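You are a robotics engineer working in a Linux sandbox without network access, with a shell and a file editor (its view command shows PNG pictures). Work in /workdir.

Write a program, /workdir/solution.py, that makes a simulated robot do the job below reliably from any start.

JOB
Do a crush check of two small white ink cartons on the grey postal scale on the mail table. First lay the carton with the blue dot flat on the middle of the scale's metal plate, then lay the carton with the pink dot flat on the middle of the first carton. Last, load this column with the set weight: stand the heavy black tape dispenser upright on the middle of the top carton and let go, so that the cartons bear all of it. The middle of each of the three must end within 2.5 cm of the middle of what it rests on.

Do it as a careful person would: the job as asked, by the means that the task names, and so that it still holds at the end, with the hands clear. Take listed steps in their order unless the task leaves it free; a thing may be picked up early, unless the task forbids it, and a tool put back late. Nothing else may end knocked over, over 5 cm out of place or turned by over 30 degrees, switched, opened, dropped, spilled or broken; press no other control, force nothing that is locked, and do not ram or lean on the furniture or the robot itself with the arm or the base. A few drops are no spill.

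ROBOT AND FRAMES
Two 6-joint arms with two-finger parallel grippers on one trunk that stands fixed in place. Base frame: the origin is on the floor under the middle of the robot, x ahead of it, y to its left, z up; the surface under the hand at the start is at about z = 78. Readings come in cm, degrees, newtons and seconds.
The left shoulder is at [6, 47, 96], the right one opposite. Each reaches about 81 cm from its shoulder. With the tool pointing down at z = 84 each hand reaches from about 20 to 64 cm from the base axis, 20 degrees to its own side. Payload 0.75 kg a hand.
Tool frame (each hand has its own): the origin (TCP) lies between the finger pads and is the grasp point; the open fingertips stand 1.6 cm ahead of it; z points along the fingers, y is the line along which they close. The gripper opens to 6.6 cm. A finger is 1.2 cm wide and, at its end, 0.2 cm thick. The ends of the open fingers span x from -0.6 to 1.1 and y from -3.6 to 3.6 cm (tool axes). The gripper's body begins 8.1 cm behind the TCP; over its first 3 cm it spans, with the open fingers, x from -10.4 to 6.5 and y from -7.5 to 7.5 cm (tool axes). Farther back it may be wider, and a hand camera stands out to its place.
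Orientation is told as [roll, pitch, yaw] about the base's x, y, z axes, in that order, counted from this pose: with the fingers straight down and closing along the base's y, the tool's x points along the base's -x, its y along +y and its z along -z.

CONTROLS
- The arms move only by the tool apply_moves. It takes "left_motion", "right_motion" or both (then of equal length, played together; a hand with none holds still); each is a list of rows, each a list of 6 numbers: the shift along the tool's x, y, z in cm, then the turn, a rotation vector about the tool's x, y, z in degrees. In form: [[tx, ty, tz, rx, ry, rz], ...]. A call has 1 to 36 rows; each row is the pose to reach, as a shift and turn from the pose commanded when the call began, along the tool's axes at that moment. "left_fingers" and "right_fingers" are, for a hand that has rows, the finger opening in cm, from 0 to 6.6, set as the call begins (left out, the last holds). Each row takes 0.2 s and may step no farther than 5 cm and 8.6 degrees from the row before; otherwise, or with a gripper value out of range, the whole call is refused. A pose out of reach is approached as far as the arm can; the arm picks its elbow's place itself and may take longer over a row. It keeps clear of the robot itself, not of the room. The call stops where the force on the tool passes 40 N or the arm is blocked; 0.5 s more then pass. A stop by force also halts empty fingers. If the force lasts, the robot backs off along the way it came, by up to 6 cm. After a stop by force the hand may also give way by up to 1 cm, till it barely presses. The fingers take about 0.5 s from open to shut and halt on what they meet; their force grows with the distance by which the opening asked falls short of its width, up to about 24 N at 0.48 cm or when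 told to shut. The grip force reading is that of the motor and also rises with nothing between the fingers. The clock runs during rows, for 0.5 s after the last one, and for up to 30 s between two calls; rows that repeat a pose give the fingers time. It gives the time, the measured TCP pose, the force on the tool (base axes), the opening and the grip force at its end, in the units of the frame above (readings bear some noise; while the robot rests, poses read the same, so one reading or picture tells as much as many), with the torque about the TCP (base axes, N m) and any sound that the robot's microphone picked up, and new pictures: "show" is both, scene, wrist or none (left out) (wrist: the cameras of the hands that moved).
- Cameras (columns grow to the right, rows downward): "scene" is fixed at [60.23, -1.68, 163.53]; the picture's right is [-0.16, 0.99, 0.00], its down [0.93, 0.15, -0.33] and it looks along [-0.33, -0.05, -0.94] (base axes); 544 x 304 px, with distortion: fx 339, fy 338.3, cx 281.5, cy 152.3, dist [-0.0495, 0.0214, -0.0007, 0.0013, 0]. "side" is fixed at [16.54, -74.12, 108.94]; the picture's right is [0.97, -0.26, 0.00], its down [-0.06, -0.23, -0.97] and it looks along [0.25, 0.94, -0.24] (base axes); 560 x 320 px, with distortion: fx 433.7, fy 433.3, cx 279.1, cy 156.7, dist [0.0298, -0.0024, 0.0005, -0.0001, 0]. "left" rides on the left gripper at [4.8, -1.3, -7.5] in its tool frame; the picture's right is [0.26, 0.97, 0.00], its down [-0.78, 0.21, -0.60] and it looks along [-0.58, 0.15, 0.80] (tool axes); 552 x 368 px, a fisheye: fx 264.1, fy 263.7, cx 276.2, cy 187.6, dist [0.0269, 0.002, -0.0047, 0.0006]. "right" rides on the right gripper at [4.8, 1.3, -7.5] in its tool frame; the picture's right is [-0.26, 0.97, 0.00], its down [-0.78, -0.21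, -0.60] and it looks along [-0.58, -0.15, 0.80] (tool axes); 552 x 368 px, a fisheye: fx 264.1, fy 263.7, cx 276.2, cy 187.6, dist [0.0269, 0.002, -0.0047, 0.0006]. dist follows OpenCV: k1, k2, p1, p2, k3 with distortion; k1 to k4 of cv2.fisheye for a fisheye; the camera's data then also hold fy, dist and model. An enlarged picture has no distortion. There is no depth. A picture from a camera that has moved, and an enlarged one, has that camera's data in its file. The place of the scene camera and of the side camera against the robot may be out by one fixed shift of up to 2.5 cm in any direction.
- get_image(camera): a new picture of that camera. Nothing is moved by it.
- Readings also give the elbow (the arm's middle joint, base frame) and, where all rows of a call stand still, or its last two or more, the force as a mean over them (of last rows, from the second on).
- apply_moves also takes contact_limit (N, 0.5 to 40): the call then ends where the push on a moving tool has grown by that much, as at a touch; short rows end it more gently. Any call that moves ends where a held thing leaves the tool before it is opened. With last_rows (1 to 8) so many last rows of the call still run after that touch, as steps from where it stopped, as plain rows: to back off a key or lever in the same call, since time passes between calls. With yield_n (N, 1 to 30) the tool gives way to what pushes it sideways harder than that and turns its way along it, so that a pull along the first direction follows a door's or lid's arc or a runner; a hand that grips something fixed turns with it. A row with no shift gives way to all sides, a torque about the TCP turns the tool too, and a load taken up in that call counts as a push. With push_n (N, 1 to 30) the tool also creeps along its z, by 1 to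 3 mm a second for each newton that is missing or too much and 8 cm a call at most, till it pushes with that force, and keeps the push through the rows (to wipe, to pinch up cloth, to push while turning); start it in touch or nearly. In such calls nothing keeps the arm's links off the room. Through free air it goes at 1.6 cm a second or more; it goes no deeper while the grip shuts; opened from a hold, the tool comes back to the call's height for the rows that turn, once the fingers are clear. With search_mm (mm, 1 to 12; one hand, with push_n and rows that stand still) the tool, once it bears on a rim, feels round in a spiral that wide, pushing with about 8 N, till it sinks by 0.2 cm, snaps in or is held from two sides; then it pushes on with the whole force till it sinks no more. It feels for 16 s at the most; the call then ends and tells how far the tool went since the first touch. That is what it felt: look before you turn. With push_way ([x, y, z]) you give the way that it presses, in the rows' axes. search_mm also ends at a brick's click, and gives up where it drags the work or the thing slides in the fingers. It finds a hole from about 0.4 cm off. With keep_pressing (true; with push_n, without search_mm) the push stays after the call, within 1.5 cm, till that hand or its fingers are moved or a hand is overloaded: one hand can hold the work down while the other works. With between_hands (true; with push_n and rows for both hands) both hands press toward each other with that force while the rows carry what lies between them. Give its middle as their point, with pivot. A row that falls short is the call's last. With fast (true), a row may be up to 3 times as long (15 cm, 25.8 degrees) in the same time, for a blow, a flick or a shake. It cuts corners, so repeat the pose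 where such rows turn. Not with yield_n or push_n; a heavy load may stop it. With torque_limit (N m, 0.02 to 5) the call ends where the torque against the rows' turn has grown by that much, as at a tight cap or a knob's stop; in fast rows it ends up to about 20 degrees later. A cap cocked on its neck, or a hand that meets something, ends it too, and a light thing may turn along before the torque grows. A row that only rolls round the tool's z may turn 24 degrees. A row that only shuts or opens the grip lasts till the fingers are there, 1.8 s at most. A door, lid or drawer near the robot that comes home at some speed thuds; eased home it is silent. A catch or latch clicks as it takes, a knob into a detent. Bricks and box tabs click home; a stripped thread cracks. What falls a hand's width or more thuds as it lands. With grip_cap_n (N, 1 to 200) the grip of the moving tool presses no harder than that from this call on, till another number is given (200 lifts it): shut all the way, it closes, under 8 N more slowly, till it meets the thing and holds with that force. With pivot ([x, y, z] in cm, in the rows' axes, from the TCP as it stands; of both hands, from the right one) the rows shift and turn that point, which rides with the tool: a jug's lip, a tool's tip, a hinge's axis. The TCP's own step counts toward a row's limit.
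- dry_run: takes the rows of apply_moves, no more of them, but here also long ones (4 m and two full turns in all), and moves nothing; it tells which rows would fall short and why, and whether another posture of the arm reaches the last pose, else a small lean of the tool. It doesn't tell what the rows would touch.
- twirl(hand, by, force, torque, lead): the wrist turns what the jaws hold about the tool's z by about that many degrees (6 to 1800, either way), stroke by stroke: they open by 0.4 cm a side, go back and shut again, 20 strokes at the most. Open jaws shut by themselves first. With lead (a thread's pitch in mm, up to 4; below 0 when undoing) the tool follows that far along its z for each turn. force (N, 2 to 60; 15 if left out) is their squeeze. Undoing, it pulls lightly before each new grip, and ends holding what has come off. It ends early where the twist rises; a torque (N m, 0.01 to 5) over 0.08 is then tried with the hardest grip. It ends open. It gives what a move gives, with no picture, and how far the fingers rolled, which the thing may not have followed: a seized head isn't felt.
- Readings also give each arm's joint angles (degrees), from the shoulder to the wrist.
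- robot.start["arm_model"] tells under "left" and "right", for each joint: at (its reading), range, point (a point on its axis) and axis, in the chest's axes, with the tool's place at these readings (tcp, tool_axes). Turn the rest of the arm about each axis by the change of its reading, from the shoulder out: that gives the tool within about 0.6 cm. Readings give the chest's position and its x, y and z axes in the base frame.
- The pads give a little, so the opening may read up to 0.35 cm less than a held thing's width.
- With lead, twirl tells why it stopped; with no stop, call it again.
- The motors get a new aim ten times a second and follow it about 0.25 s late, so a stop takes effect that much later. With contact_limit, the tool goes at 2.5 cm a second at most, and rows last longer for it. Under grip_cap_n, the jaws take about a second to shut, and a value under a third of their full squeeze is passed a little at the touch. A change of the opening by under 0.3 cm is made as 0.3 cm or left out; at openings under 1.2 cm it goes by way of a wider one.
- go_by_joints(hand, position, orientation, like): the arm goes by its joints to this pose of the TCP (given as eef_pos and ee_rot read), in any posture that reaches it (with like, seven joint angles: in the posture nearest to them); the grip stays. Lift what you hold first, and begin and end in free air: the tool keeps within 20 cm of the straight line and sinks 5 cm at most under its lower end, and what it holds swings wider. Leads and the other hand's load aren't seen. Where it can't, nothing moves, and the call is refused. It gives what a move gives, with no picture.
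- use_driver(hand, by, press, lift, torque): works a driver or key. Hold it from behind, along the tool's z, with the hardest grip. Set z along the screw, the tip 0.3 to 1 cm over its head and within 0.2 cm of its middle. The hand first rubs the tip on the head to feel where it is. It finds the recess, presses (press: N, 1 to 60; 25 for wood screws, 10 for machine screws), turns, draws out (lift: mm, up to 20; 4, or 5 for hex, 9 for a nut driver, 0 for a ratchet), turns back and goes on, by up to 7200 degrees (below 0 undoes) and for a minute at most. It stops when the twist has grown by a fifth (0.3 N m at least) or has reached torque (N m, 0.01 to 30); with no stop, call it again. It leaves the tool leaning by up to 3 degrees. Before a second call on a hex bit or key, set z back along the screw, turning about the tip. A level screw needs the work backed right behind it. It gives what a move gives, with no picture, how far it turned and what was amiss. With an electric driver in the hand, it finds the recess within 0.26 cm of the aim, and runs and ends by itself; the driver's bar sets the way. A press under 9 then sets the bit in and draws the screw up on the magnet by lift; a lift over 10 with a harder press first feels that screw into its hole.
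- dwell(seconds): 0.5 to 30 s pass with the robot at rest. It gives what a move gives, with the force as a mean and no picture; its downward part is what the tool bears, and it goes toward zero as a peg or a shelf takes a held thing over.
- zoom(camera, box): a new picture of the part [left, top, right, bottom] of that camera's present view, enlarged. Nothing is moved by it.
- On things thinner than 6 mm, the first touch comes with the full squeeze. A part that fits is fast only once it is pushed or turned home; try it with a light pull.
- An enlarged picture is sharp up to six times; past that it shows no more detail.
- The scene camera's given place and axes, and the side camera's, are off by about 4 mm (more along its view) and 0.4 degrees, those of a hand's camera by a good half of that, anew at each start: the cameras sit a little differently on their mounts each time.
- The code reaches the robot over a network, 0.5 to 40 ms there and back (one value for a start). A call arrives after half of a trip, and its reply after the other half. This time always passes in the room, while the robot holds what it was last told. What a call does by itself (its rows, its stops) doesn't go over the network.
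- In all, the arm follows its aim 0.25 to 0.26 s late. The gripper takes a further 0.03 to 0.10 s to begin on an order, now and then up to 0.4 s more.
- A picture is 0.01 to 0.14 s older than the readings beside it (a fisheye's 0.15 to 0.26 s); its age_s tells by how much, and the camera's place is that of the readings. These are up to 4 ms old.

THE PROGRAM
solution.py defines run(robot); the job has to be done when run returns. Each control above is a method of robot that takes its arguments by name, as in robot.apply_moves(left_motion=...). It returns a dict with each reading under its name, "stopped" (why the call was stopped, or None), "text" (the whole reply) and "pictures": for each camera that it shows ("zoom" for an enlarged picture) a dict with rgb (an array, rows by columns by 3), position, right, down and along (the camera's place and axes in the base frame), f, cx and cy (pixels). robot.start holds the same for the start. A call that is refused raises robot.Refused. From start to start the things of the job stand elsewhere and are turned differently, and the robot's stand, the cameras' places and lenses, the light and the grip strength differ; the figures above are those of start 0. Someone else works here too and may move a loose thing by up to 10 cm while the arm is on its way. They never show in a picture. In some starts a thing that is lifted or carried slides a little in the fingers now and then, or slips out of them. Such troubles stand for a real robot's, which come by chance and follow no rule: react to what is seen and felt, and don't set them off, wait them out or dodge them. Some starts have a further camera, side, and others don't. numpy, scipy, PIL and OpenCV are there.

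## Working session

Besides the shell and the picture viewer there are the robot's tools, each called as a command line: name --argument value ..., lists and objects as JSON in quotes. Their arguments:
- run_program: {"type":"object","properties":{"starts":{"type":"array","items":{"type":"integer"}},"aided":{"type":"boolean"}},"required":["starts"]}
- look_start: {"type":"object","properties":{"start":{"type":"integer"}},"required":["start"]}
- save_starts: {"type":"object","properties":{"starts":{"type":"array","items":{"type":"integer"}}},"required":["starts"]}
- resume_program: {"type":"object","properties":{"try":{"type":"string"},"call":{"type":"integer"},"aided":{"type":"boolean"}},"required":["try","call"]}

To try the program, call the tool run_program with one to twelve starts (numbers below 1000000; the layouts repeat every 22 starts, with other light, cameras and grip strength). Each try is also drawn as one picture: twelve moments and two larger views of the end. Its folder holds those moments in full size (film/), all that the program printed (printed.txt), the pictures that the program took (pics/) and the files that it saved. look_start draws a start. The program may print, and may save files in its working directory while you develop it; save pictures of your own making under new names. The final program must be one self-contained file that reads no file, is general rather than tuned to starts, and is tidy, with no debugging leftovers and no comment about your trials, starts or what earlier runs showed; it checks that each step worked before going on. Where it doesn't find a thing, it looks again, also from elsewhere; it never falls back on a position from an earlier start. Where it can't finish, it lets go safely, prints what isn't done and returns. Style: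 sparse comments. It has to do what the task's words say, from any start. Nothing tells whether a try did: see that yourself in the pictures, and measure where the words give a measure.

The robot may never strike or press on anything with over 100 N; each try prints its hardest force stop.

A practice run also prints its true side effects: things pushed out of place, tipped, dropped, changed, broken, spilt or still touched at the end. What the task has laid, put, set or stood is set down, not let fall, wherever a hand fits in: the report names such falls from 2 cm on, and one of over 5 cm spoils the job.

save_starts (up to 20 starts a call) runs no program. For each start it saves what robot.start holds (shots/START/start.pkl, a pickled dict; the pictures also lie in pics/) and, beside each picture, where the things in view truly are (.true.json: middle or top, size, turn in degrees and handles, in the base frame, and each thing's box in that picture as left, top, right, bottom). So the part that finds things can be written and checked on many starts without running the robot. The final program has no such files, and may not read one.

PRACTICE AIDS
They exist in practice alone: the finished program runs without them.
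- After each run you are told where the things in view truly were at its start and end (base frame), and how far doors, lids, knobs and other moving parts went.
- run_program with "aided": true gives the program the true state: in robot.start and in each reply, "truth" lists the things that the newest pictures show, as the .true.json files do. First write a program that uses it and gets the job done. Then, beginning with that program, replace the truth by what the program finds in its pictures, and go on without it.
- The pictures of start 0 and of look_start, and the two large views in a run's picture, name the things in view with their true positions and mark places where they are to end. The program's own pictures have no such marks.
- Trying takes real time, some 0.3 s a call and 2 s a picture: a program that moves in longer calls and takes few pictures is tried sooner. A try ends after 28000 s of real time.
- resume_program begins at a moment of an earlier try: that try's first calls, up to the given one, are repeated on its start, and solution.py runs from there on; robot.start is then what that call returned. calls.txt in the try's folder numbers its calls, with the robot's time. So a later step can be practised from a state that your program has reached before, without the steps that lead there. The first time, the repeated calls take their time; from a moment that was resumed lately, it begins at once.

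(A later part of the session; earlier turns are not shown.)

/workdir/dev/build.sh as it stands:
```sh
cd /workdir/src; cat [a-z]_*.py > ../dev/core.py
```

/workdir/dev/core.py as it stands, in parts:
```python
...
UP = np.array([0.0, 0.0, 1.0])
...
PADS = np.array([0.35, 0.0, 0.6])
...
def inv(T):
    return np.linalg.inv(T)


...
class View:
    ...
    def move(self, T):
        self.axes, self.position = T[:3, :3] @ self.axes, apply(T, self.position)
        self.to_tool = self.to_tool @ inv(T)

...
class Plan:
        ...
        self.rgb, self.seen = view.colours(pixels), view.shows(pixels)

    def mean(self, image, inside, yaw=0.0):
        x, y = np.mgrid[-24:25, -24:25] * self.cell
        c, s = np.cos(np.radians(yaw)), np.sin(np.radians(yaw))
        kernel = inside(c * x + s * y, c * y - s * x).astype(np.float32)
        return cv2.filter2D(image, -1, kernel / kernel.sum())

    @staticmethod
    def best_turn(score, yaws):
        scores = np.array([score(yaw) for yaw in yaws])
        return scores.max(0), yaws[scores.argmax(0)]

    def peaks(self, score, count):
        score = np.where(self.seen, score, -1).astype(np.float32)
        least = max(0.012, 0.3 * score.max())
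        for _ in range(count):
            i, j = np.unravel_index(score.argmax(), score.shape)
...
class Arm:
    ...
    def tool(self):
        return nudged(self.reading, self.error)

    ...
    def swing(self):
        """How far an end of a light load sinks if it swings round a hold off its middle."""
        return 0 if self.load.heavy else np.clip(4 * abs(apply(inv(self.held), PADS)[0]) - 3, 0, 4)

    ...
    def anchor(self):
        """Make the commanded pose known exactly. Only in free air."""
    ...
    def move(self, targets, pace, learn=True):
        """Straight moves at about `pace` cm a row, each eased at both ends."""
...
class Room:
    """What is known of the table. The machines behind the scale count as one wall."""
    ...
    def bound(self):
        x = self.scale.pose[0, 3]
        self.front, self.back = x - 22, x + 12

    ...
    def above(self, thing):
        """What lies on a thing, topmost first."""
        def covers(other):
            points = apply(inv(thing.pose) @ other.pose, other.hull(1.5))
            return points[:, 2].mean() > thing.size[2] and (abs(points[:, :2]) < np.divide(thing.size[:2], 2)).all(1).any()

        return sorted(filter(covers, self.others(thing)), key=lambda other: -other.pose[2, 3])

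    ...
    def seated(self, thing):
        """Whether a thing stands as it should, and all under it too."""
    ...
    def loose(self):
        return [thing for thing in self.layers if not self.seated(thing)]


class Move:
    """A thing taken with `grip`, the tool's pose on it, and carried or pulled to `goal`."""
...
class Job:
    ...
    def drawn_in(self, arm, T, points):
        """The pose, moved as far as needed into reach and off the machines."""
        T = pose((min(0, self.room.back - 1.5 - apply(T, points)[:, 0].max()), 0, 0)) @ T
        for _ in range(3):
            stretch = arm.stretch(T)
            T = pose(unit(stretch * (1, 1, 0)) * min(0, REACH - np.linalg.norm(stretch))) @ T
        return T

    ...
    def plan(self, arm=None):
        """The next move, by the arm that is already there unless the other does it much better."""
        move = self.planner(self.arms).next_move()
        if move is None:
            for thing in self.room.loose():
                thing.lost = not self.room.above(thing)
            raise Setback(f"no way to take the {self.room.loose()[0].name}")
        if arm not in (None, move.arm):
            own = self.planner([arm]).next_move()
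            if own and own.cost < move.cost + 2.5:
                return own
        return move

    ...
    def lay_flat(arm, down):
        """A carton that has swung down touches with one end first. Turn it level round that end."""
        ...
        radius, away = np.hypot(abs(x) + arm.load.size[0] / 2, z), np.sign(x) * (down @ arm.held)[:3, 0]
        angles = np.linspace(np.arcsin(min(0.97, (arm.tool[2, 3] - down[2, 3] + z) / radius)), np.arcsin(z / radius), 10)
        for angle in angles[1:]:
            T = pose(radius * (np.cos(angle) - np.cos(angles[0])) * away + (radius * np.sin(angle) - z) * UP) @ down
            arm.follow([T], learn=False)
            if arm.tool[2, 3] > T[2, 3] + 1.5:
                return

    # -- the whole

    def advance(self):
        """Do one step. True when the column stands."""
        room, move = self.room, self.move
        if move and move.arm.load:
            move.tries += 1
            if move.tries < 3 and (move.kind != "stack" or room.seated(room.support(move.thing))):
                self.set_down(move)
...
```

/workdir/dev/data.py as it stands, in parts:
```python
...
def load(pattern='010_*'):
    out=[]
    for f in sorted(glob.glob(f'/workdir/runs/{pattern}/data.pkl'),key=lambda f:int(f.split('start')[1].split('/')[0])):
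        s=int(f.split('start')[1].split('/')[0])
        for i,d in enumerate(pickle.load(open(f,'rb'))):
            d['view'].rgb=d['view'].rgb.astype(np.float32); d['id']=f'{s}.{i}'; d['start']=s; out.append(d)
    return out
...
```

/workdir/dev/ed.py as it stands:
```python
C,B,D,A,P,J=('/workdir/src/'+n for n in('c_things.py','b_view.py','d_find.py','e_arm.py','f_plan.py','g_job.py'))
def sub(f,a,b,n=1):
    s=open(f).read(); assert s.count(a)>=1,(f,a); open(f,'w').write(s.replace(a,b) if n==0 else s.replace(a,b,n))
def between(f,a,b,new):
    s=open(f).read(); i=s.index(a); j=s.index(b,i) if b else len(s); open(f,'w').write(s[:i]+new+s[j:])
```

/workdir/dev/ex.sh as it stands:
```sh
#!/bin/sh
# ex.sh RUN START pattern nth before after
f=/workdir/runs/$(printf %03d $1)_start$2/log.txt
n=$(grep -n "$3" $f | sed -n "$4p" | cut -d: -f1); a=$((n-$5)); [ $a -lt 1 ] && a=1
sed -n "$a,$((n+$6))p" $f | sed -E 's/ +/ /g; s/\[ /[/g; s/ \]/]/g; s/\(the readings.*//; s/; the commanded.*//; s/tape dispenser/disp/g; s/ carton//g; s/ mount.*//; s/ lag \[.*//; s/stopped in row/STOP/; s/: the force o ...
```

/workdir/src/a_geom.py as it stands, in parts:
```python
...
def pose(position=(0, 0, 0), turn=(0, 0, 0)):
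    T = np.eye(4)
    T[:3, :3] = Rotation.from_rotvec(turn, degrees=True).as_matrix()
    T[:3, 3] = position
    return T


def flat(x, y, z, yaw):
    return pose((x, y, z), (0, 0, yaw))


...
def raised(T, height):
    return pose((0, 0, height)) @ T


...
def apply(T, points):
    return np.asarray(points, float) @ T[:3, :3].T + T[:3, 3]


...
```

View /workdir/runs/031_start115/film.png

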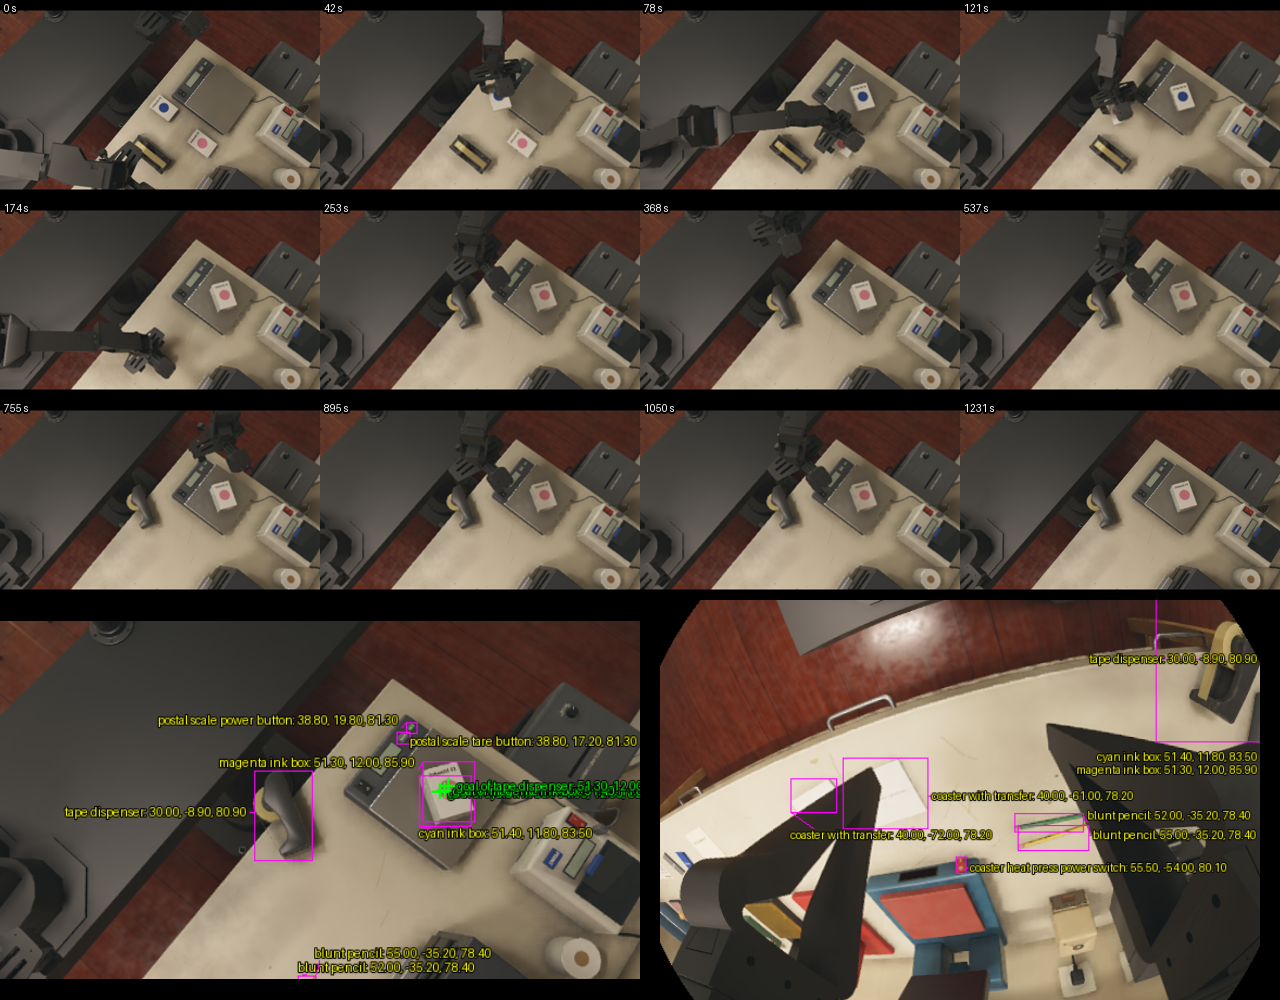

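```bash
cd /workdir/dev; cat > override.py <<'E'
_init=Job.__init__
def _resumed(job,robot):
    for c in ('scene','left','right'):
        if c not in robot.start['pictures']: robot.start['pictures'][c]=robot.get_image(camera=c)['pictures'][c]
    _init(job,robot)
    r=pickle.load(open('/workdir/runs/030_start115/views.pkl','rb')); r=[x for x in r if x['n']==20][0]
    for t in job.room.things: t.pose,t.lost=r['poses'][t.name],False
    job.room.bound(); arm=job.arms[0]; job.stacker=arm; job.plate=job.room.scale.pose=flat(51.2,12.2,77.5,0)
    job.scene_shift=pose((0.4,1.9,0))
    arm.error=np.array([0,0,0,-1.8,1.04,.74]); arm.load=job.room.layers[0]; arm.held=r['held']
    job.move=Move('stack',arm,arm.load,inv(arm.held),flat(51.9,12.2,82.3,-37),0)
    arm.anchor()
    arm.move([raised(arm.tool,3)],1)
Job.__init__=_resumed
Room.loose=lambda self:[t for t in self.layers[:1] if not self.seated(t)]
E
```

```text
(no output)
```

resume_program --try "runs/030_start115" --call 22 --aided true

```text
start 115: the program ran to its end; ended at 43 s after 4 calls; force stops 0; side effects: cartridge tipped; cartridge is still touched; picture: runs/032_start115/film.png
truly, at the start (base frame, cm): cyan ink box middle [36.8, -3.2, 79.2], turned 90.0 degrees; postal scale pan top [51.0, 12.0, 82.4], turned -90.0 degrees; magenta ink box middle [55.4, -4.9, 79.2], turned 90.0 degrees; tape dispenser middle [43.2, -19.1, 81.6], turned -180.0 degrees; disc duplicator check button middle [64.7, -22.3, 95.5], slid to -0.0 (shut 0.0, open 0.2); blunt pencil middle [52.0, -35.2, 78.4], turned -93.0 degrees; disc duplicator copy button middle [64.7, -19.0, 95.5], slid to -0.0 (shut 0.0, open 0.2); blunt pencil middle [55.0, -35.2, 78.4], turned -84.0 degrees; disc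 duplicator power switch middle [69.0, -22.0, 98.5], turned to -7.0 degrees (shut -7.0, open 7.0); postal scale unit switch middle [38.8, 5.0, 81.5], turned to -7.0 degrees (shut -7.0, open 7.0); postal scale tare button middle [38.8, 17.2, 81.3], slid to -0.0 (shut 0.0, open 0.2); postal scale power button middle [38.8, 19.8, 81.3], slid to -0.0 (shut 0.0, open 0.2); duplicator master tray middle [70.7, -16.0, 87.3], slid to 0.0 (shut 0.0, open 14.5); scale pan middle [51.0, 12.0, 82.1], slid to 0.05 (shut -0.1, open 0.7); postal scale middle [48.0, 12.0, 79.5], turned -90.0 degrees; duplicator copy tray middle [70.7, -16.0, 80.5], slid to 0.0 (shut 0.0, open 14.5)
truly, at the end (base frame, cm): cyan ink box middle [38.5, 0.5, 84.0], turned 49.0 degrees; postal scale pan top [51.0, 12.0, 82.4], turned -90.0 degrees; magenta ink box middle [55.4, -4.9, 79.2], turned 90.0 degrees; tape dispenser middle [43.2, -19.1, 81.6], turned -180.0 degrees; postal scale unit switch middle [38.8, 5.0, 81.5], turned to -7.0 degrees (shut -7.0, open 7.0); postal scale tare button middle [38.8, 17.2, 81.3], slid to -0.0 (shut 0.0, open 0.2); postal scale middle [48.0, 12.0, 79.5], turned -90.0 degrees; scale pan middle [51.0, 12.0, 82.1], slid to 0.05 (shut -0.1, open 0.7); postal scale power button middle [38.8, 19.8, 81.3], slid to -0.0 (shut 0.0, open 0.2); mail table far left drawer middle [48.3, -7.3, 65.6], slid to 0.0 (shut 0.0, open 35.2); coaster with transfer middle [40.0, -61.0, 78.2], turned -85.0 degrees; disc duplicator copy button middle [64.7, -19.0, 95.5], slid to -0.0 (shut 0.0, open 0.2); label printer print button middle [71.6, 13.0, 86.8], slid to -0.0 (shut 0.0, open 0.2); disc duplicator check button middle [64.7, -22.3, 95.5], slid to -0.0 (shut 0.0, open 0.2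); duplicator master tray middle [70.7, -16.0, 87.3], slid to 0.0 (shut 0.0, open 14.5); duplicator copy tray middle [70.7, -16.0, 80.5], slid to 0.0 (shut 0.0, open 14.5)
truly, parts that move: disc duplicator check button slides from 0 (shut) to 2 (open) mm: -0 at the start, -0 to -0 on the way, -0 at the end; disc duplicator copy button slides from 0 (shut) to 2 (open) mm: -0 at the start, -0 to -0 on the way, -0 at the end; disc duplicator power switch turns from -7 (shut) to 7 (open) degrees: -7 at the start, -7 to -7 on the way, -7 at the end; postal scale unit switch turns from -7 (shut) to 7 (open) degrees: -7 at the start, -7 to -7 on the way, -7 at the end; postal scale tare button slides from 0 (shut) to 2 (open) mm: -0 at the start, -0 to -0 on the way, -0 at the end; postal scale power button slides from 0 (shut) to 2 (open) mm: -0 at the start, -0 to -0 on the way, -0 at the end; duplicator master tray slides from 0 (shut) to 145 (open) mm: 0 at the start, 0 to 0 on the way, 0 at the end; scale pan slides from -1 (shut) to 7 (open) mm: 0.5 at the start, 0.5 to 0.5 on the way, 0.5 at the end
Traceback (most recent call last):
  File "/workdir/dev/core.py", line 840, in anchor
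    reply = self.link.call("go_by_joints", hand=self.side, position=position, orientation=orientation,
  File "/workdir/dev/wrap.py", line 20, in g
    if after: after(r,*a,**k)
              ~~~~~^^^^^^^^^^
  File "/workdir/dev/wrap.py", line 29, in called
    log(f"  #{ST['n']} {n['time']:.1f}s {side[0]} {len(k.get(side+'_motion',[]))}r {np.array(n[side+'_eef_pos'])} F{np.array(n[side+'_ft_force'])} o{n[side+'_opening']:.2f} d{REACH-[a for a in JOB[0].arms if a.side==side][0].spare(tool_pose(n[side+'_eef_pos'],n[side+'_ee_rot'])):.0f}",r['stopped'] or '', *[l for l in r['text'].split('\n') if 'sound' in l.lower() or 'hear' in l.lower() or 'as far' in l])
                                                                                                                                                                                                 ^^^^^^^^^^^
AttributeError: 'NoneType' object has no attribute 'arms'
```

```bash
cd /workdir/dev; sed -i 's/    _init(job,robot)/    _init(job,robot); JOB[0]=job/' override.py
```

```text
(no output)
```

resume_program --try "runs/030_start115" --call 22 --aided true

```text
start 115: the program ran to its end; ended at 137 s after 70 calls; force stops 0; side effects: none; picture: runs/033_start115/film.png
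truly, at the start (base frame, cm): cyan ink box middle [36.8, -3.2, 79.2], turned 90.0 degrees; postal scale pan top [51.0, 12.0, 82.4], turned -90.0 degrees; magenta ink box middle [55.4, -4.9, 79.2], turned 90.0 degrees; tape dispenser middle [43.2, -19.1, 81.6], turned -180.0 degrees; disc duplicator check button middle [64.7, -22.3, 95.5], slid to -0.0 (shut 0.0, open 0.2); blunt pencil middle [52.0, -35.2, 78.4], turned -93.0 degrees; disc duplicator copy button middle [64.7, -19.0, 95.5], slid to -0.0 (shut 0.0, open 0.2); blunt pencil middle [55.0, -35.2, 78.4], turned -84.0 degrees; disc duplicator power switch middle [69.0, -22.0, 98.5], turned to -7.0 degrees (shut -7.0, open 7.0); postal scale unit switch middle [38.8, 5.0, 81.5], turned to -7.0 degrees (shut -7.0, open 7.0); postal scale tare button middle [38.8, 17.2, 81.3], slid to -0.0 (shut 0.0, open 0.2); postal scale power button middle [38.8, 19.8, 81.3], slid to -0.0 (shut 0.0, open 0.2); duplicator master tray middle [70.7, -16.0, 87.3], slid to 0.0 (shut 0.0, open 14.5); scale pan middle [51.0, 12.0, 82.1], slid to 0.05 (shut -0.1, open 0.7); postal scale middle [48.0, 12.0, 79.5], turned -90.0 degrees; duplicator copy tray middle [70.7, -16.0, 80.5], slid to 0.0 (shut 0.0, open 14.5)
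truly, at the end (base frame, cm): cyan ink box middle [51.1, 12.1, 83.5], turned 53.0 degrees; postal scale pan top [51.0, 12.0, 82.3], turned -90.0 degrees; magenta ink box middle [55.4, -4.9, 79.2], turned 90.0 degrees; tape dispenser middle [43.2, -19.1, 81.6], turned -180.0 degrees; coaster with transfer middle [40.0, -61.0, 78.2], turned -85.0 degrees; postal scale power button middle [38.8, 19.8, 81.3], slid to -0.0 (shut 0.0, open 0.2); postal scale tare button middle [38.8, 17.2, 81.3], slid to -0.0 (shut 0.0, open 0.2); blunt pencil middle [52.0, -35.2, 78.4], turned -93.0 degrees; coaster heat press power switch middle [55.5, -54.0, 80.1], turned to -7.0 degrees (shut -7.0, open 7.0); coaster with transfer middle [40.0, -72.0, 78.2], turned -80.0 degrees; blunt pencil middle [55.0, -35.2, 78.4], turned -84.0 degrees
truly, parts that move: disc duplicator check button slides from 0 (shut) to 2 (open) mm: -0 at the start, -0 to -0 on the way, -0 at the end; disc duplicator copy button slides from 0 (shut) to 2 (open) mm: -0 at the start, -0 to -0 on the way, -0 at the end; disc duplicator power switch turns from -7 (shut) to 7 (open) degrees: -7 at the start, -7 to -7 on the way, -7 at the end; postal scale unit switch turns from -7 (shut) to 7 (open) degrees: -7 at the start, -7 to -7 on the way, -7 at the end; postal scale tare button slides from 0 (shut) to 2 (open) mm: -0 at the start, -0 to -0 on the way, -0 at the end; postal scale power button slides from 0 (shut) to 2 (open) mm: -0 at the start, -0 to -0 on the way, -0 at the end; duplicator master tray slides from 0 (shut) to 145 (open) mm: 0 at the start, 0 to 0 on the way, 0 at the end; scale pan slides from -1 (shut) to 7 (open) mm: 0.5 at the start, 0.5 to 3 on the way, 0.6 at the end
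the blue carton has slid in the fingers
the place for the blue carton is not as it was seen
stack: blue carton, left hand
done
```

```bash
cd /workdir/dev; ./ex.sh 33 115 "." 1 0 75
```

```text
 #1 42.7s l 0r [37.43 1.92 87.43] F[-3. 6.3 -2.3] o5.81 d50 
 #2 44.8s l 8r [37.15 2.26 89.05] F[1.5 -1.8 -9.4] o5.81 d50 
SET_DOWN
 #3 46.3s l 5r [37.03 2.54 90.41] F[10.8 -17.2 -3.3] o5.81 d50 
 #4 47.5s l 3r [38.34 2.96 90.07] F[-7.3 10. 0.6] o5.81 d51 
CHECK_SUPPORT
 #5 zoom 'scene'
 search scale z77.5: (23.4,13.3,77.2 y141 t0.0) m0.86 r0.49 s0.93 TRUE(51.0,12.0,78.0 y0 t0)@5
 #6 get_image 'left'}
 best blue: (39.4,1.3,87.6 y-39 t2.1) m0.25 r0.71 t0.4 s0.82 TRUE(39.4,1.6,85.3 y-39 t50)@6
 best blue: (40.9,0.8,89.9 y-40 t37.9) m0.41 r0.71 t1.0 s0.86 TRUE(39.4,1.6,85.3 y-39 t50)@6
 #7 zoom 'left'
 best blue: (40.2,1.4,87.2 y-39 t1.0) m0.28 r0.69 t0.3 s0.89 TRUE(39.4,1.6,85.3 y-39 t50)@7
 best blue: (39.2,2.5,86.9 y-36 t36.0) m0.58 r0.96 t1.0 s0.87 TRUE(39.4,1.6,85.3 y-39 t50)@7
 load False moved [0. 0. 0.] [0. 0. 0.]
PRINT the blue has slid in the fingers
RECOVER
 #8 54.1s l 4r [38.32 2.75 92.36] F[-0.8 0.3 -9.8] o5.81 d51 
PUT_ASIDE
SET_DOWN
 #9 57.0s l 10r [32.26 -7.82 91.8] F[-9.3 27.4 -3.8] o5.78 d58 
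 #10 get_image 'left'}
 best blue: (33.7,-8.6,89.5 y-32 t1.3) m0.46 r0.57 t0.1 s0.85 TRUE(33.1,-8.9,86.9 y-31 t54)@10
 best blue: (33.2,-8.6,89.7 y-32 t12.3) m0.40 r0.64 t1.0 s0.79 TRUE(33.1,-8.9,86.9 y-31 t54)@10
 #11 zoom 'left'
 best blue: (33.9,-8.7,89.4 y-31 t2.0) m0.41 r0.64 t0.4 s0.90 TRUE(33.1,-9.0,86.9 y-31 t54)@11
 best blue: (35.0,-9.4,91.7 y-35 t41.7) m0.48 r0.81 t1.0 s0.72 TRUE(33.1,-9.0,86.9 y-31 t54)@11
 load False moved [0. 0. 0.] [0. 0. 0.]
 #12 61.5s l 14r [32.54 -7.6 86.31] F[2.5 -9.1 11.6] o5.78 d56 
 #13 62.6s l 3r [32.58 -7.67 86.32] F[-9. 23. 5.6] o5.78 d57 
 #14 63.8s l 3r [32.62 -7.74 86.25] F[-3.7 9.3 14.] o5.78 d57 
 #15 64.9s l 3r [32.55 -7.9 86.1] F[0.8 -3.1 21.9] o5.78 d56 
 touch True 6.03 miss [-2.31 -0.17 -5.58]
 #16 get_image 'left'}
 best blue: (34.6,-8.9,83.7 y-29 t3.1) m0.34 r0.73 t0.9 s0.87 TRUE(33.4,-9.0,81.2 y-30 t55)@16
 best blue: (35.9,-9.7,85.7 y-30 t41.2) m0.35 r0.71 t1.0 s0.90 TRUE(33.4,-9.0,81.2 y-30 t55)@16
 #17 zoom 'left'
 best blue: (34.5,-9.0,84.5 y-31 t1.2) m0.33 r0.53 t0.3 s0.86 TRUE(33.4,-9.0,81.1 y-30 t55)@17
 best blue: (35.3,-9.6,85.0 y-31 t24.5) m0.35 r0.80 t1.0 s0.90 TRUE(33.4,-9.0,81.1 y-30 t55)@17
 load False moved [0. 0. 0.] [0. 0. 0.]
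PRINT the place for the blue is not as it was seen
RECOVER
 #18 67.9s l 6r [32.15 -7.97 87.59] F[-8.1 18.5 -1.3] o5.78 d57 
PUT_ASIDE
LOWER_AND_LET_GO
 #19 69.0s l 3r [32.03 -8.07 87.28] F[10.3 -25.7 -0.6] o5.78 d57 
 #20 70.2s l 3r [32.09 -7.82 86.29] F[1.2 -2. 4.8] o5.78 d57 
 #21 71.3s l 3r [32.14 -8.3 86.89] F[-1.6 5.6 -7.] o5.78 d57 
 #22 72.4s l 3r [32.06 -8.21 86.04] F[5.6 -19.3 12.3] o5.78 d57 
 #23 73.5s l 3r [32.06 -8.21 86.04] F[-0.8 -1.3 6.4] o5.78 d57 
 #24 74.7s l 3r [32.12 -8.24 86.] F[-0.4 -7.4 15.2] o5.78 d57 
 touch True 5.93 miss [-2.19 -0.25 -5.52]
 #25 75.8s l 3r [31.6 -7.64 85.97] F[10.8 -25.2 2.5] o5.78 d56 
 #26 76.9s l 3r [31.05 -7.49 85.96] F[10.5 -24.4 1.3] o5.78 d55 
 #27 78.0s l 3r [30.13 -7.06 85.61] F[8.9 -21.3 4.5] o5.78 d55 
 #28 79.2s l 3r [29.11 -6.7 84.3] F[-1.3 -3.6 13.2] o5.78 d54 
 #29 80.3s l 3r [28.88 -6.25 83.83] F[5.6 -22.5 1.7] o5.78 d53 
 #30 81.4s l 3r [28.36 -6.05 82.87] F[0.7 -3.8 9.7] o5.78 d53 
 #31 82.5s l 3r [27.92 -5.76 81.69] F[1.1 -5.3 9.1] o5.78 d53 
 #32 83.7s l 3r [27.72 -5.56 80.8] F[-1.1 1.9 7.4] o5.78 d52 
 #33 84.8s l 3r [27.7 -5.59 80.48] F[2.5 -12.2 15.7] o5.78 d52 
 #34 85.5s l 1r [27.7 -5.61 80.49] F[3.4 -14.6 2.8] o5.78 d52 
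 fingers 6.6
 #35 87.6s l 5r [27.7 -5.62 80.5] F[0. 0.3 0.2] o6.60 d52 
 #36 90.0s l 9r [27.64 -5.55 83.02] F[-0.6 2.4 -8.8] o6.60 d53 
APPROACH
plan stack blue left x0.3 z0.6 p20 h0 c0.0 from (29.7,-6.8,78.0 y-31 t0.0) to (51.2,12.2,81.9 y-38 t0.0)
 #37 91.8s l 6r [25.7 -4.42 88.32] F[6.5 -23.6 -2.5] o6.60 d52 
 #38 get_image 'left'}
 search blue z78.0: (30.4,-7.1,77.8 y-31 t0.3) m1.00 r1.00 s1.00 TRUE(29.8,-7.4,78.0 y-31 t0)@38
 error left [-1.63 0.84 0.56] -> (30.4,-7.1,77.8 y-31 t0.0)
 fit scale: (51.8,12.6,78.1 y0 t0.9) m1.00 r0.71 s0.52 TRUE(51.0,12.0,78.0 y0 t0)@38
 fit scale: (51.8,12.7,78.1 y0 t0.9) m1.00 r0.71 s0.52 TRUE(51.0,12.0,78.0 y0 t0)@38
 fit scale: (51.8,12.7,78.1 y0 t0.9) m1.00 r0.71 s0.52 TRUE(51.0,12.0,78.0 y0 t0)@38
plan stack blue left x0.3 z0.6 p20 h0 c0.0 from (30.4,-7.1,77.8 y-31 t0.0) to (51.2,12.2,81.9 y-38 t0.0)
PRINT stack: blue, left hand
```

```bash
cd /workdir/dev; cat > /tmp/e.py <<'E'
from ed import *
between(J,"    @staticmethod\n    def lay_flat","    # -- the whole",'''    def lay_flat(self, arm, down):
        """A carton that has swung down touches with one end first. Turn it level round that end."""
        x, _, z = apply(inv(arm.held), PADS)
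        radius, away = np.hypot(abs(x) + arm.load.size[0] / 2, z), np.sign(x) * (down @ arm.held)[:3, 0]
        angles = np.linspace(np.arcsin(min(0.97, (arm.tool[2, 3] - down[2, 3] + z) / radius)), np.arcsin(z / radius), 10)
        arc = [pose(radius * (np.cos(a) - np.cos(angles[-1])) * away + (radius * np.sin(a) - z) * UP) @ down for a in angles]
        shift = self.drawn_in(arm, arc[0], arm.open_hand) @ inv(arc[0])
        arm.move([raised(arm.tool, 1.5), raised(shift @ arc[0], 1.5)], 0.7, learn=False)
        for T in arc:
            arm.move([shift @ T], 0.7, learn=False)
            if arm.tool[2, 3] > T[2, 3] + 1.5:
                return

''')
sub(A,"[0]) - 3, 0, 4)","[0]) - 3, 0, 5)")
E
PYTHONPATH=/workdir/dev:$PYTHONPATH python3 /tmp/e.py; sh build.sh
```

```text
(no output)
```

resume_program --try "runs/030_start115" --call 22 --aided true

```text
start 115: the program ran to its end; ended at 147 s after 74 calls; force stops 0; side effects: none; picture: runs/034_start115/film.png
truly, at the start (base frame, cm): cyan ink box middle [36.8, -3.2, 79.2], turned 90.0 degrees; postal scale pan top [51.0, 12.0, 82.4], turned -90.0 degrees; magenta ink box middle [55.4, -4.9, 79.2], turned 90.0 degrees; tape dispenser middle [43.2, -19.1, 81.6], turned -180.0 degrees; disc duplicator check button middle [64.7, -22.3, 95.5], slid to -0.0 (shut 0.0, open 0.2); blunt pencil middle [52.0, -35.2, 78.4], turned -93.0 degrees; disc duplicator copy button middle [64.7, -19.0, 95.5], slid to -0.0 (shut 0.0, open 0.2); blunt pencil middle [55.0, -35.2, 78.4], turned -84.0 degrees; disc duplicator power switch middle [69.0, -22.0, 98.5], turned to -7.0 degrees (shut -7.0, open 7.0); postal scale unit switch middle [38.8, 5.0, 81.5], turned to -7.0 degrees (shut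 -7.0, open 7.0); postal scale tare button middle [38.8, 17.2, 81.3], slid to -0.0 (shut 0.0, open 0.2); postal scale power button middle [38.8, 19.8, 81.3], slid to -0.0 (shut 0.0, open 0.2); duplicator master tray middle [70.7, -16.0, 87.3], slid to 0.0 (shut 0.0, open 14.5); scale pan middle [51.0, 12.0, 82.1], slid to 0.05 (shut -0.1, open 0.7); postal scale middle [48.0, 12.0, 79.5], turned -90.0 degrees; duplicator copy tray middle [70.7, -16.0, 80.5], slid to 0.0 (shut 0.0, open 14.5)
truly, at the end (base frame, cm): cyan ink box middle [51.2, 12.0, 83.5], turned 54.0 degrees; postal scale pan top [51.0, 12.0, 82.3], turned -90.0 degrees; magenta ink box middle [55.4, -4.9, 79.2], turned 90.0 degrees; tape dispenser middle [43.2, -19.1, 81.6], turned -180.0 degrees; coaster with transfer middle [40.0, -61.0, 78.2], turned -85.0 degrees; postal scale power button middle [38.8, 19.8, 81.3], slid to -0.0 (shut 0.0, open 0.2); postal scale tare button middle [38.8, 17.2, 81.3], slid to -0.0 (shut 0.0, open 0.2); blunt pencil middle [52.0, -35.2, 78.4], turned -93.0 degrees; coaster heat press power switch middle [55.5, -54.0, 80.1], turned to -7.0 degrees (shut -7.0, open 7.0); coaster with transfer middle [40.0, -72.0, 78.2], turned -80.0 degrees; blunt pencil middle [55.0, -35.2, 78.4], turned -84.0 degrees
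truly, parts that move: disc duplicator check button slides from 0 (shut) to 2 (open) mm: -0 at the start, -0 to -0 on the way, -0 at the end; disc duplicator copy button slides from 0 (shut) to 2 (open) mm: -0 at the start, -0 to -0 on the way, -0 at the end; disc duplicator power switch turns from -7 (shut) to 7 (open) degrees: -7 at the start, -7 to -7 on the way, -7 at the end; postal scale unit switch turns from -7 (shut) to 7 (open) degrees: -7 at the start, -7 to -7 on the way, -7 at the end; postal scale tare button slides from 0 (shut) to 2 (open) mm: -0 at the start, -0 to -0 on the way, -0 at the end; postal scale power button slides from 0 (shut) to 2 (open) mm: -0 at the start, -0 to -0 on the way, -0 at the end; duplicator master tray slides from 0 (shut) to 145 (open) mm: 0 at the start, 0 to 0 on the way, 0 at the end; scale pan slides from -1 (shut) to 7 (open) mm: 0.5 at the start, 0.5 to 3.9 on the way, 0.6 at the end
the blue carton has slid in the fingers
the place for the blue carton is not as it was seen
stack: blue carton, left hand
done
```

```bash
cd /workdir/dev; ./ex.sh 34 115 "LOWER_AND" 1 0 30; mv override.py override_swing.py
```

```text
LOWER_AND_LET_GO
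 #20 70.6s l 3r [32.53 -7.73 87.07] F[2. -4.6 4.5] o5.81 d57 
 #21 71.8s l 3r [32.46 -7.77 86.57] F[2.8 -4.9 5.] o5.81 d57 
 #22 72.9s l 3r [32.43 -7.86 86.19] F[1.1 -4.5 5.2] o5.81 d57 
 #23 74.1s l 3r [32.44 -7.78 85.76] F[-3.5 8.9 3.7] o5.81 d57 
 #24 75.2s l 3r [32.57 -7.95 85.66] F[4.5 -16. 11.5] o5.81 d57 
 #25 76.3s l 3r [32.49 -7.97 85.46] F[0.5 -4.8 11.] o5.81 d56 
 touch True 5.39 miss [-1.98 -0.13 -5.02]
 #26 79.5s l 13r [36.02 -8.74 86.97] F[-14.3 30. -3.2] o5.81 d59 
 #27 81.0s l 5r [36.15 -8.79 85.47] F[8.2 -19.3 11.] o5.81 d59 
 #28 82.3s l 4r [35.51 -8.43 85.43] F[13.7 -31.1 -1.] o5.81 d58 
 #29 83.7s l 4r [34.91 -8.19 85.41] F[13.1 -28.9 0.6] o5.81 d58 
 #30 85.2s l 5r [34.19 -7.86 85.26] F[12.3 -26.9 0.6] o5.78 d57 
 #31 86.7s l 5r [33.68 -7.6 85.01] F[10.9 -24.9 1.9] o5.78 d56 
 #32 88.2s l 5r [32.76 -7.24 83.72] F[2.2 -7.6 9.5] o5.78 d56 
 #33 89.7s l 4r [32.49 -6.92 82.52] F[-2.1 0.9 7.8] o5.78 d55 
 #34 91.1s l 4r [32.11 -6.63 81.53] F[3.1 -6.8 7.5] o5.78 d55 
 #35 92.4s l 4r [31.97 -6.5 80.85] F[2.7 -7.7 8.] o5.78 d55 
 #36 93.7s l 4r [31.86 -6.47 80.48] F[5.7 -12.9 12.3] o5.78 d54 
 #37 94.5s l 1r [31.81 -6.46 80.51] F[-6.8 16.6 -0.8] o5.78 d54 
 fingers 6.6
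 #38 96.8s l 5r [31.81 -6.48 80.49] F[1.1 -3.1 0.2] o6.60 d55 
 #39 99.1s l 9r [31.65 -6.45 82.87] F[-0.4 1.2 -9.1] o6.60 d55 
APPROACH
plan stack blue left x0.3 z0.6 p20 h0 c0.1 from (33.9,-7.6,78.0 y-30 t0.0) to (51.2,12.2,81.9 y-38 t0.0)
 #40 100.9s l 6r [29.69 -5.25 88.17] F[9.3 -24.6 -2.9] o6.60 d54 
 #41 get_image 'left'}
 search blue z78.0: (34.5,-7.9,77.7 y-30 t0.1) m1.00 r1.00 s1.00 TRUE(34.0,-8.3,78.0 y-30 t0)@41
 error left [-1.86 0.98 0.55] -> (34.5,-7.9,77.7 y-30 t0.0)
 fit scale: (51.6,12.7,78.0 y0 t0.7) m0.95 r0.77 s0.49 TRUE(51.0,12.0,78.0 y0 t0)@41
 fit scale: (51.6,12.7,78.0 y0 t0.7) m0.95 r0.77 s0.49 TRUE(51.0,12.0,78.0 y0 t0)@41
```

```bash
cd /workdir/dev; cat > /tmp/e.py <<'E'
from ed import *
sub(J,'''            for thing in self.room.loose():
                thing.lost = not self.room.above(thing)
            raise''','''            for thing in self.room.loose():
                thing.lost = not self.room.above(thing)
            self.room.scale.lost = True
            raise''')
E
PYTHONPATH=/workdir/dev:$PYTHONPATH python3 /tmp/e.py; sh build.sh; ls override*
```

```text
override_swing.py
```

run_program --starts '[122,123,124,125,126,127,128,129,130,131,132,133]' --aided true

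```text
start 122: the program ran to its end; ended at 221 s after 119 calls; force stops 0; side effects: none; picture: runs/035_start122/film.png
truly, at the start (base frame, cm): cyan ink box middle [32.9, -1.9, 79.2], turned 90.0 degrees; postal scale pan top [51.0, 17.0, 82.4], turned -90.0 degrees; magenta ink box middle [46.4, 1.2, 79.2], turned 90.0 degrees; tape dispenser middle [44.4, -12.9, 81.6], turned -180.0 degrees; postal scale tare button middle [38.8, 22.2, 81.3], slid to -0.0 (shut 0.0, open 0.2); postal scale unit switch middle [38.8, 10.0, 81.5], turned to -7.0 degrees (shut -7.0, open 7.0); postal scale power button middle [38.8, 24.8, 81.3], slid to -0.0 (shut 0.0, open 0.2); scale pan middle [51.0, 17.0, 82.1], slid to 0.05 (shut -0.1, open 0.7); postal scale middle [48.0, 17.0, 79.5], turned -90.0 degrees; disc duplicator copy button middle [64.7, -14.0, 95.5], slid to -0.0 (shut 0.0, open 0.2); disc duplicator check button middle [64.7, -17.3, 95.5], slid to -0.0 (shut 0.0, open 0.2); blunt pencil middle [52.0, -30.2, 78.4], turned -93.0 degrees; blunt pencil middle [55.0, -30.2, 78.4], turned -84.0 degrees; disc duplicator power switch middle [69.0, -17.0, 98.5], turned to -7.0 degrees (shut -7.0, open 7.0); mail table far left drawer middle [48.3, -2.3, 65.6], slid to 0.0 (shut 0.0, open 35.2); duplicator master tray middle [70.7, -11.0, 87.3], slid to 0.0 (shut 0.0, open 14.5)
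truly, at the end (base frame, cm): cyan ink box middle [51.1, 16.2, 83.4], turned 54.0 degrees; postal scale pan top [51.0, 17.0, 82.2], turned -90.0 degrees; magenta ink box middle [50.9, 16.2, 85.8], turned 53.0 degrees; tape dispenser middle [51.0, 16.2, 90.6], turned 144.0 degrees; coaster with transfer middle [40.0, -56.0, 78.2], turned -85.0 degrees; postal scale power button middle [38.8, 24.8, 81.3], slid to -0.0 (shut 0.0, open 0.2); postal scale tare button middle [38.8, 22.2, 81.3], slid to -0.0 (shut 0.0, open 0.2); coaster with transfer middle [40.0, -67.0, 78.2], turned -80.0 degrees; coaster heat press power switch middle [55.5, -49.0, 80.1], turned to -7.0 degrees (shut -7.0, open 7.0); blunt pencil middle [52.0, -30.2, 78.4], turned -93.0 degrees; blunt pencil middle [55.0, -30.2, 78.4], turned -84.0 degrees; postal scale middle [48.0, 17.0, 79.5], turned -90.0 degrees; postal scale unit switch middle [38.8, 10.0, 81.5], turned to -7.0 degrees (shut -7.0, open 7.0); scale pan middle [51.0, 17.0, 81.9], slid to 0.23 (shut -0.1, open 0.7)
truly, parts that move: postal scale tare button slides from 0 (shut) to 2 (open) mm: -0 at the start, -0 to -0 on the way, -0 at the end; postal scale unit switch turns from -7 (shut) to 7 (open) degrees: -7 at the start, -7 to -7 on the way, -7 at the end; postal scale power button slides from 0 (shut) to 2 (open) mm: -0 at the start, -0 to -0 on the way, -0 at the end; scale pan slides from -1 (shut) to 7 (open) mm: 0.5 at the start, 0.5 to 4.2 on the way, 2.3 at the end; disc duplicator copy button slides from 0 (shut) to 2 (open) mm: -0 at the start, -0 to -0 on the way, -0 at the end; disc duplicator check button slides from 0 (shut) to 2 (open) mm: -0 at the start, -0 to -0 on the way, -0 at the end; disc duplicator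 power switch turns from -7 (shut) to 7 (open) degrees: -7 at the start, -7 to -7 on the way, -7 at the end; mail table far left drawer slides from 0 (shut) to 352 (open) mm: 0 at the start, 0 to 0 on the way, 0 at the end
stack: blue carton, left hand
stack: pink carton, left hand
relay: tape dispenser, right hand
stack: tape dispenser, left hand
done

start 123: the program ran to its end; ended at 234 s after 135 calls; force stops 0; side effects: none; picture: runs/035_start123/film.png
truly, at the start (base frame, cm): cyan ink box middle [37.9, 5.2, 79.2], turned 90.0 degrees; postal scale pan top [51.0, 22.0, 82.4], turned -90.0 degrees; magenta ink box middle [56.5, 6.0, 79.2], turned 90.0 degrees; tape dispenser middle [46.5, -6.7, 81.6], turned -180.0 degrees; postal scale power button middle [38.8, 29.8, 81.3], slid to -0.0 (shut 0.0, open 0.2); postal scale tare button middle [38.8, 27.2, 81.3], slid to -0.0 (shut 0.0, open 0.2); scale pan middle [51.0, 22.0, 82.1], slid to 0.05 (shut -0.1, open 0.7); postal scale middle [48.0, 22.0, 79.5], turned -90.0 degrees; postal scale unit switch middle [38.8, 15.0, 81.5], turned to -7.0 degrees (shut -7.0, open 7.0); label printer power switch middle [71.6, 30.8, 87.0], turned to -7.0 degrees (shut -7.0, open 7.0); disc duplicator check button middle [64.7, -12.3, 95.5], slid to -0.0 (shut 0.0, open 0.2); disc duplicator copy button middle [64.7, -9.0, 95.5], slid to -0.0 (shut 0.0, open 0.2); blunt pencil middle [52.0, -25.2, 78.4], turned -93.0 degrees; label printer print button middle [71.6, 23.0, 86.8], slid to -0.0 (shut 0.0, open 0.2); scale lead middle [70.4, 34.4, 82.7]; blunt pencil middle [55.0, -25.2, 78.4], turned -84.0 degrees
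truly, at the end (base frame, cm): cyan ink box middle [51.4, 22.2, 83.4], turned 61.0 degrees; postal scale pan top [51.0, 22.0, 82.2], turned -90.0 degrees; magenta ink box middle [51.4, 22.3, 85.8], turned 62.0 degrees; tape dispenser middle [51.5, 22.3, 90.6], turned -31.0 degrees; postal scale power button middle [38.8, 29.8, 81.3], slid to -0.0 (shut 0.0, open 0.2); coaster with transfer middle [40.0, -51.0, 78.2], turned -85.0 degrees; postal scale tare button middle [38.8, 27.2, 81.3], slid to -0.0 (shut 0.0, open 0.2); coaster with transfer middle [40.0, -62.0, 78.2], turned -80.0 degrees; coaster heat press power switch middle [55.5, -44.0, 80.1], turned to -7.0 degrees (shut -7.0, open 7.0); postal scale unit switch middle [38.8, 15.0, 81.5], turned to -7.0 degrees (shut -7.0, open 7.0); postal scale middle [48.0, 22.0, 79.5], turned -90.0 degrees; scale pan middle [51.0, 22.0, 81.9], slid to 0.23 (shut -0.1, open 0.7); blunt pencil middle [52.0, -25.2, 78.4], turned -93.0 degrees; blunt pencil middle [55.0, -25.2, 78.4], turned -84.0 degrees
truly, parts that move: postal scale power button slides from 0 (shut) to 2 (open) mm: -0 at the start, -0 to -0 on the way, -0 at the end; postal scale tare button slides from 0 (shut) to 2 (open) mm: -0 at the start, -0 to -0 on the way, -0 at the end; scale pan slides from -1 (shut) to 7 (open) mm: 0.5 at the start, 0.5 to 2.8 on the way, 2.3 at the end; postal scale unit switch turns from -7 (shut) to 7 (open) degrees: -7 at the start, -7 to -7 on the way, -7 at the end; label printer power switch turns from -7 (shut) to 7 (open) degrees: -7 at the start, -7 to -7 on the way, -7 at the end; disc duplicator check button slides from 0 (shut) to 2 (open) mm: -0 at the start, -0 to -0 on the way, -0 at the end; disc duplicator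 copy button slides from 0 (shut) to 2 (open) mm: -0 at the start, -0 to -0 on the way, -0 at the end; label printer print button slides from 0 (shut) to 2 (open) mm: -0 at the start, -0 to -0 on the way, -0 at the end
stack: blue carton, left hand
pull: pink carton, left hand
stack: pink carton, left hand
relay: tape dispenser, right hand
stack: tape dispenser, left hand
done

start 124: the program ran to its end; ended at 340 s after 187 calls; force stops 0; side effects: none; picture: runs/035_start124/film.png
truly, at the start (base frame, cm): cyan ink box middle [42.3, -4.8, 79.2], turned 90.0 degrees; postal scale pan top [51.0, 17.0, 82.4], turned -90.0 degrees; magenta ink box middle [58.9, 1.4, 79.2], turned 90.0 degrees; tape dispenser middle [43.3, -13.5, 81.6], turned -180.0 degrees; postal scale unit switch middle [38.8, 10.0, 81.5], turned to -7.0 degrees (shut -7.0, open 7.0); postal scale tare button middle [38.8, 22.2, 81.3], slid to -0.0 (shut 0.0, open 0.2); postal scale power button middle [38.8, 24.8, 81.3], slid to -0.0 (shut 0.0, open 0.2); scale pan middle [51.0, 17.0, 82.1], slid to 0.05 (shut -0.1, open 0.7); postal scale middle [48.0, 17.0, 79.5], turned -90.0 degrees; disc duplicator copy button middle [64.7, -14.0, 95.5], slid to -0.0 (shut 0.0, open 0.2); disc duplicator check button middle [64.7, -17.3, 95.5], slid to -0.0 (shut 0.0, open 0.2); blunt pencil middle [52.0, -30.2, 78.4], turned -93.0 degrees; disc duplicator power switch middle [69.0, -17.0, 98.5], turned to -7.0 degrees (shut -7.0, open 7.0); blunt pencil middle [55.0, -30.2, 78.4], turned -84.0 degrees; duplicator master tray middle [70.7, -11.0, 87.3], slid to 0.0 (shut 0.0, open 14.5); mail table far left drawer middle [48.3, -2.3, 65.6], slid to 0.0 (shut 0.0, open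 35.2)
truly, at the end (base frame, cm): cyan ink box middle [51.5, 17.7, 83.4], turned 57.0 degrees; postal scale pan top [51.0, 17.0, 82.2], turned -90.0 degrees; magenta ink box middle [51.4, 17.2, 85.8], turned 58.0 degrees; tape dispenser middle [51.7, 17.5, 90.6], turned 145.0 degrees; coaster with transfer middle [40.0, -56.0, 78.2], turned -85.0 degrees; postal scale power button middle [38.8, 24.8, 81.3], slid to -0.0 (shut 0.0, open 0.2); postal scale tare button middle [38.8, 22.2, 81.3], slid to -0.0 (shut 0.0, open 0.2); coaster with transfer middle [40.0, -67.0, 78.2], turned -80.0 degrees; coaster heat press power switch middle [55.5, -49.0, 80.1], turned to -7.0 degrees (shut -7.0, open 7.0); blunt pencil middle [52.0, -30.2, 78.4], turned -93.0 degrees; blunt pencil middle [55.0, -30.2, 78.4], turned -84.0 degrees; postal scale middle [48.0, 17.0, 79.5], turned -90.0 degrees; postal scale unit switch middle [38.8, 10.0, 81.5], turned to -7.0 degrees (shut -7.0, open 7.0); scale pan middle [51.0, 17.0, 81.9], slid to 0.22 (shut -0.1, open 0.7)
truly, parts that move: postal scale unit switch turns from -7 (shut) to 7 (open) degrees: -7 at the start, -7 to -7 on the way, -7 at the end; postal scale tare button slides from 0 (shut) to 2 (open) mm: -0 at the start, -0 to -0 on the way, -0 at the end; postal scale power button slides from 0 (shut) to 2 (open) mm: -0 at the start, -0 to -0 on the way, -0 at the end; scale pan slides from -1 (shut) to 7 (open) mm: 0.5 at the start, 0.5 to 2.3 on the way, 2.2 at the end; disc duplicator copy button slides from 0 (shut) to 2 (open) mm: -0 at the start, -0 to -0 on the way, -0 at the end; disc duplicator check button slides from 0 (shut) to 2 (open) mm: -0 at the start, -0 to -0 on the way, -0 at the end; disc duplicator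 power switch turns from -7 (shut) to 7 (open) degrees: -7 at the start, -7 to -7 on the way, -7 at the end; duplicator master tray slides from 0 (shut) to 145 (open) mm: 0 at the start, 0 to 0 on the way, 0 at the end
relay: blue carton, right hand
stack: blue carton, left hand
the blue carton has shifted
stack: blue carton, left hand
pull: pink carton, right hand
relay: pink carton, right hand
stack: pink carton, left hand
relay: tape dispenser, right hand
stack: tape dispenser, left hand
done

start 125: the program ran to its end; ended at 312 s after 174 calls; force stops 0; side effects: none; picture: runs/035_start125/film.png
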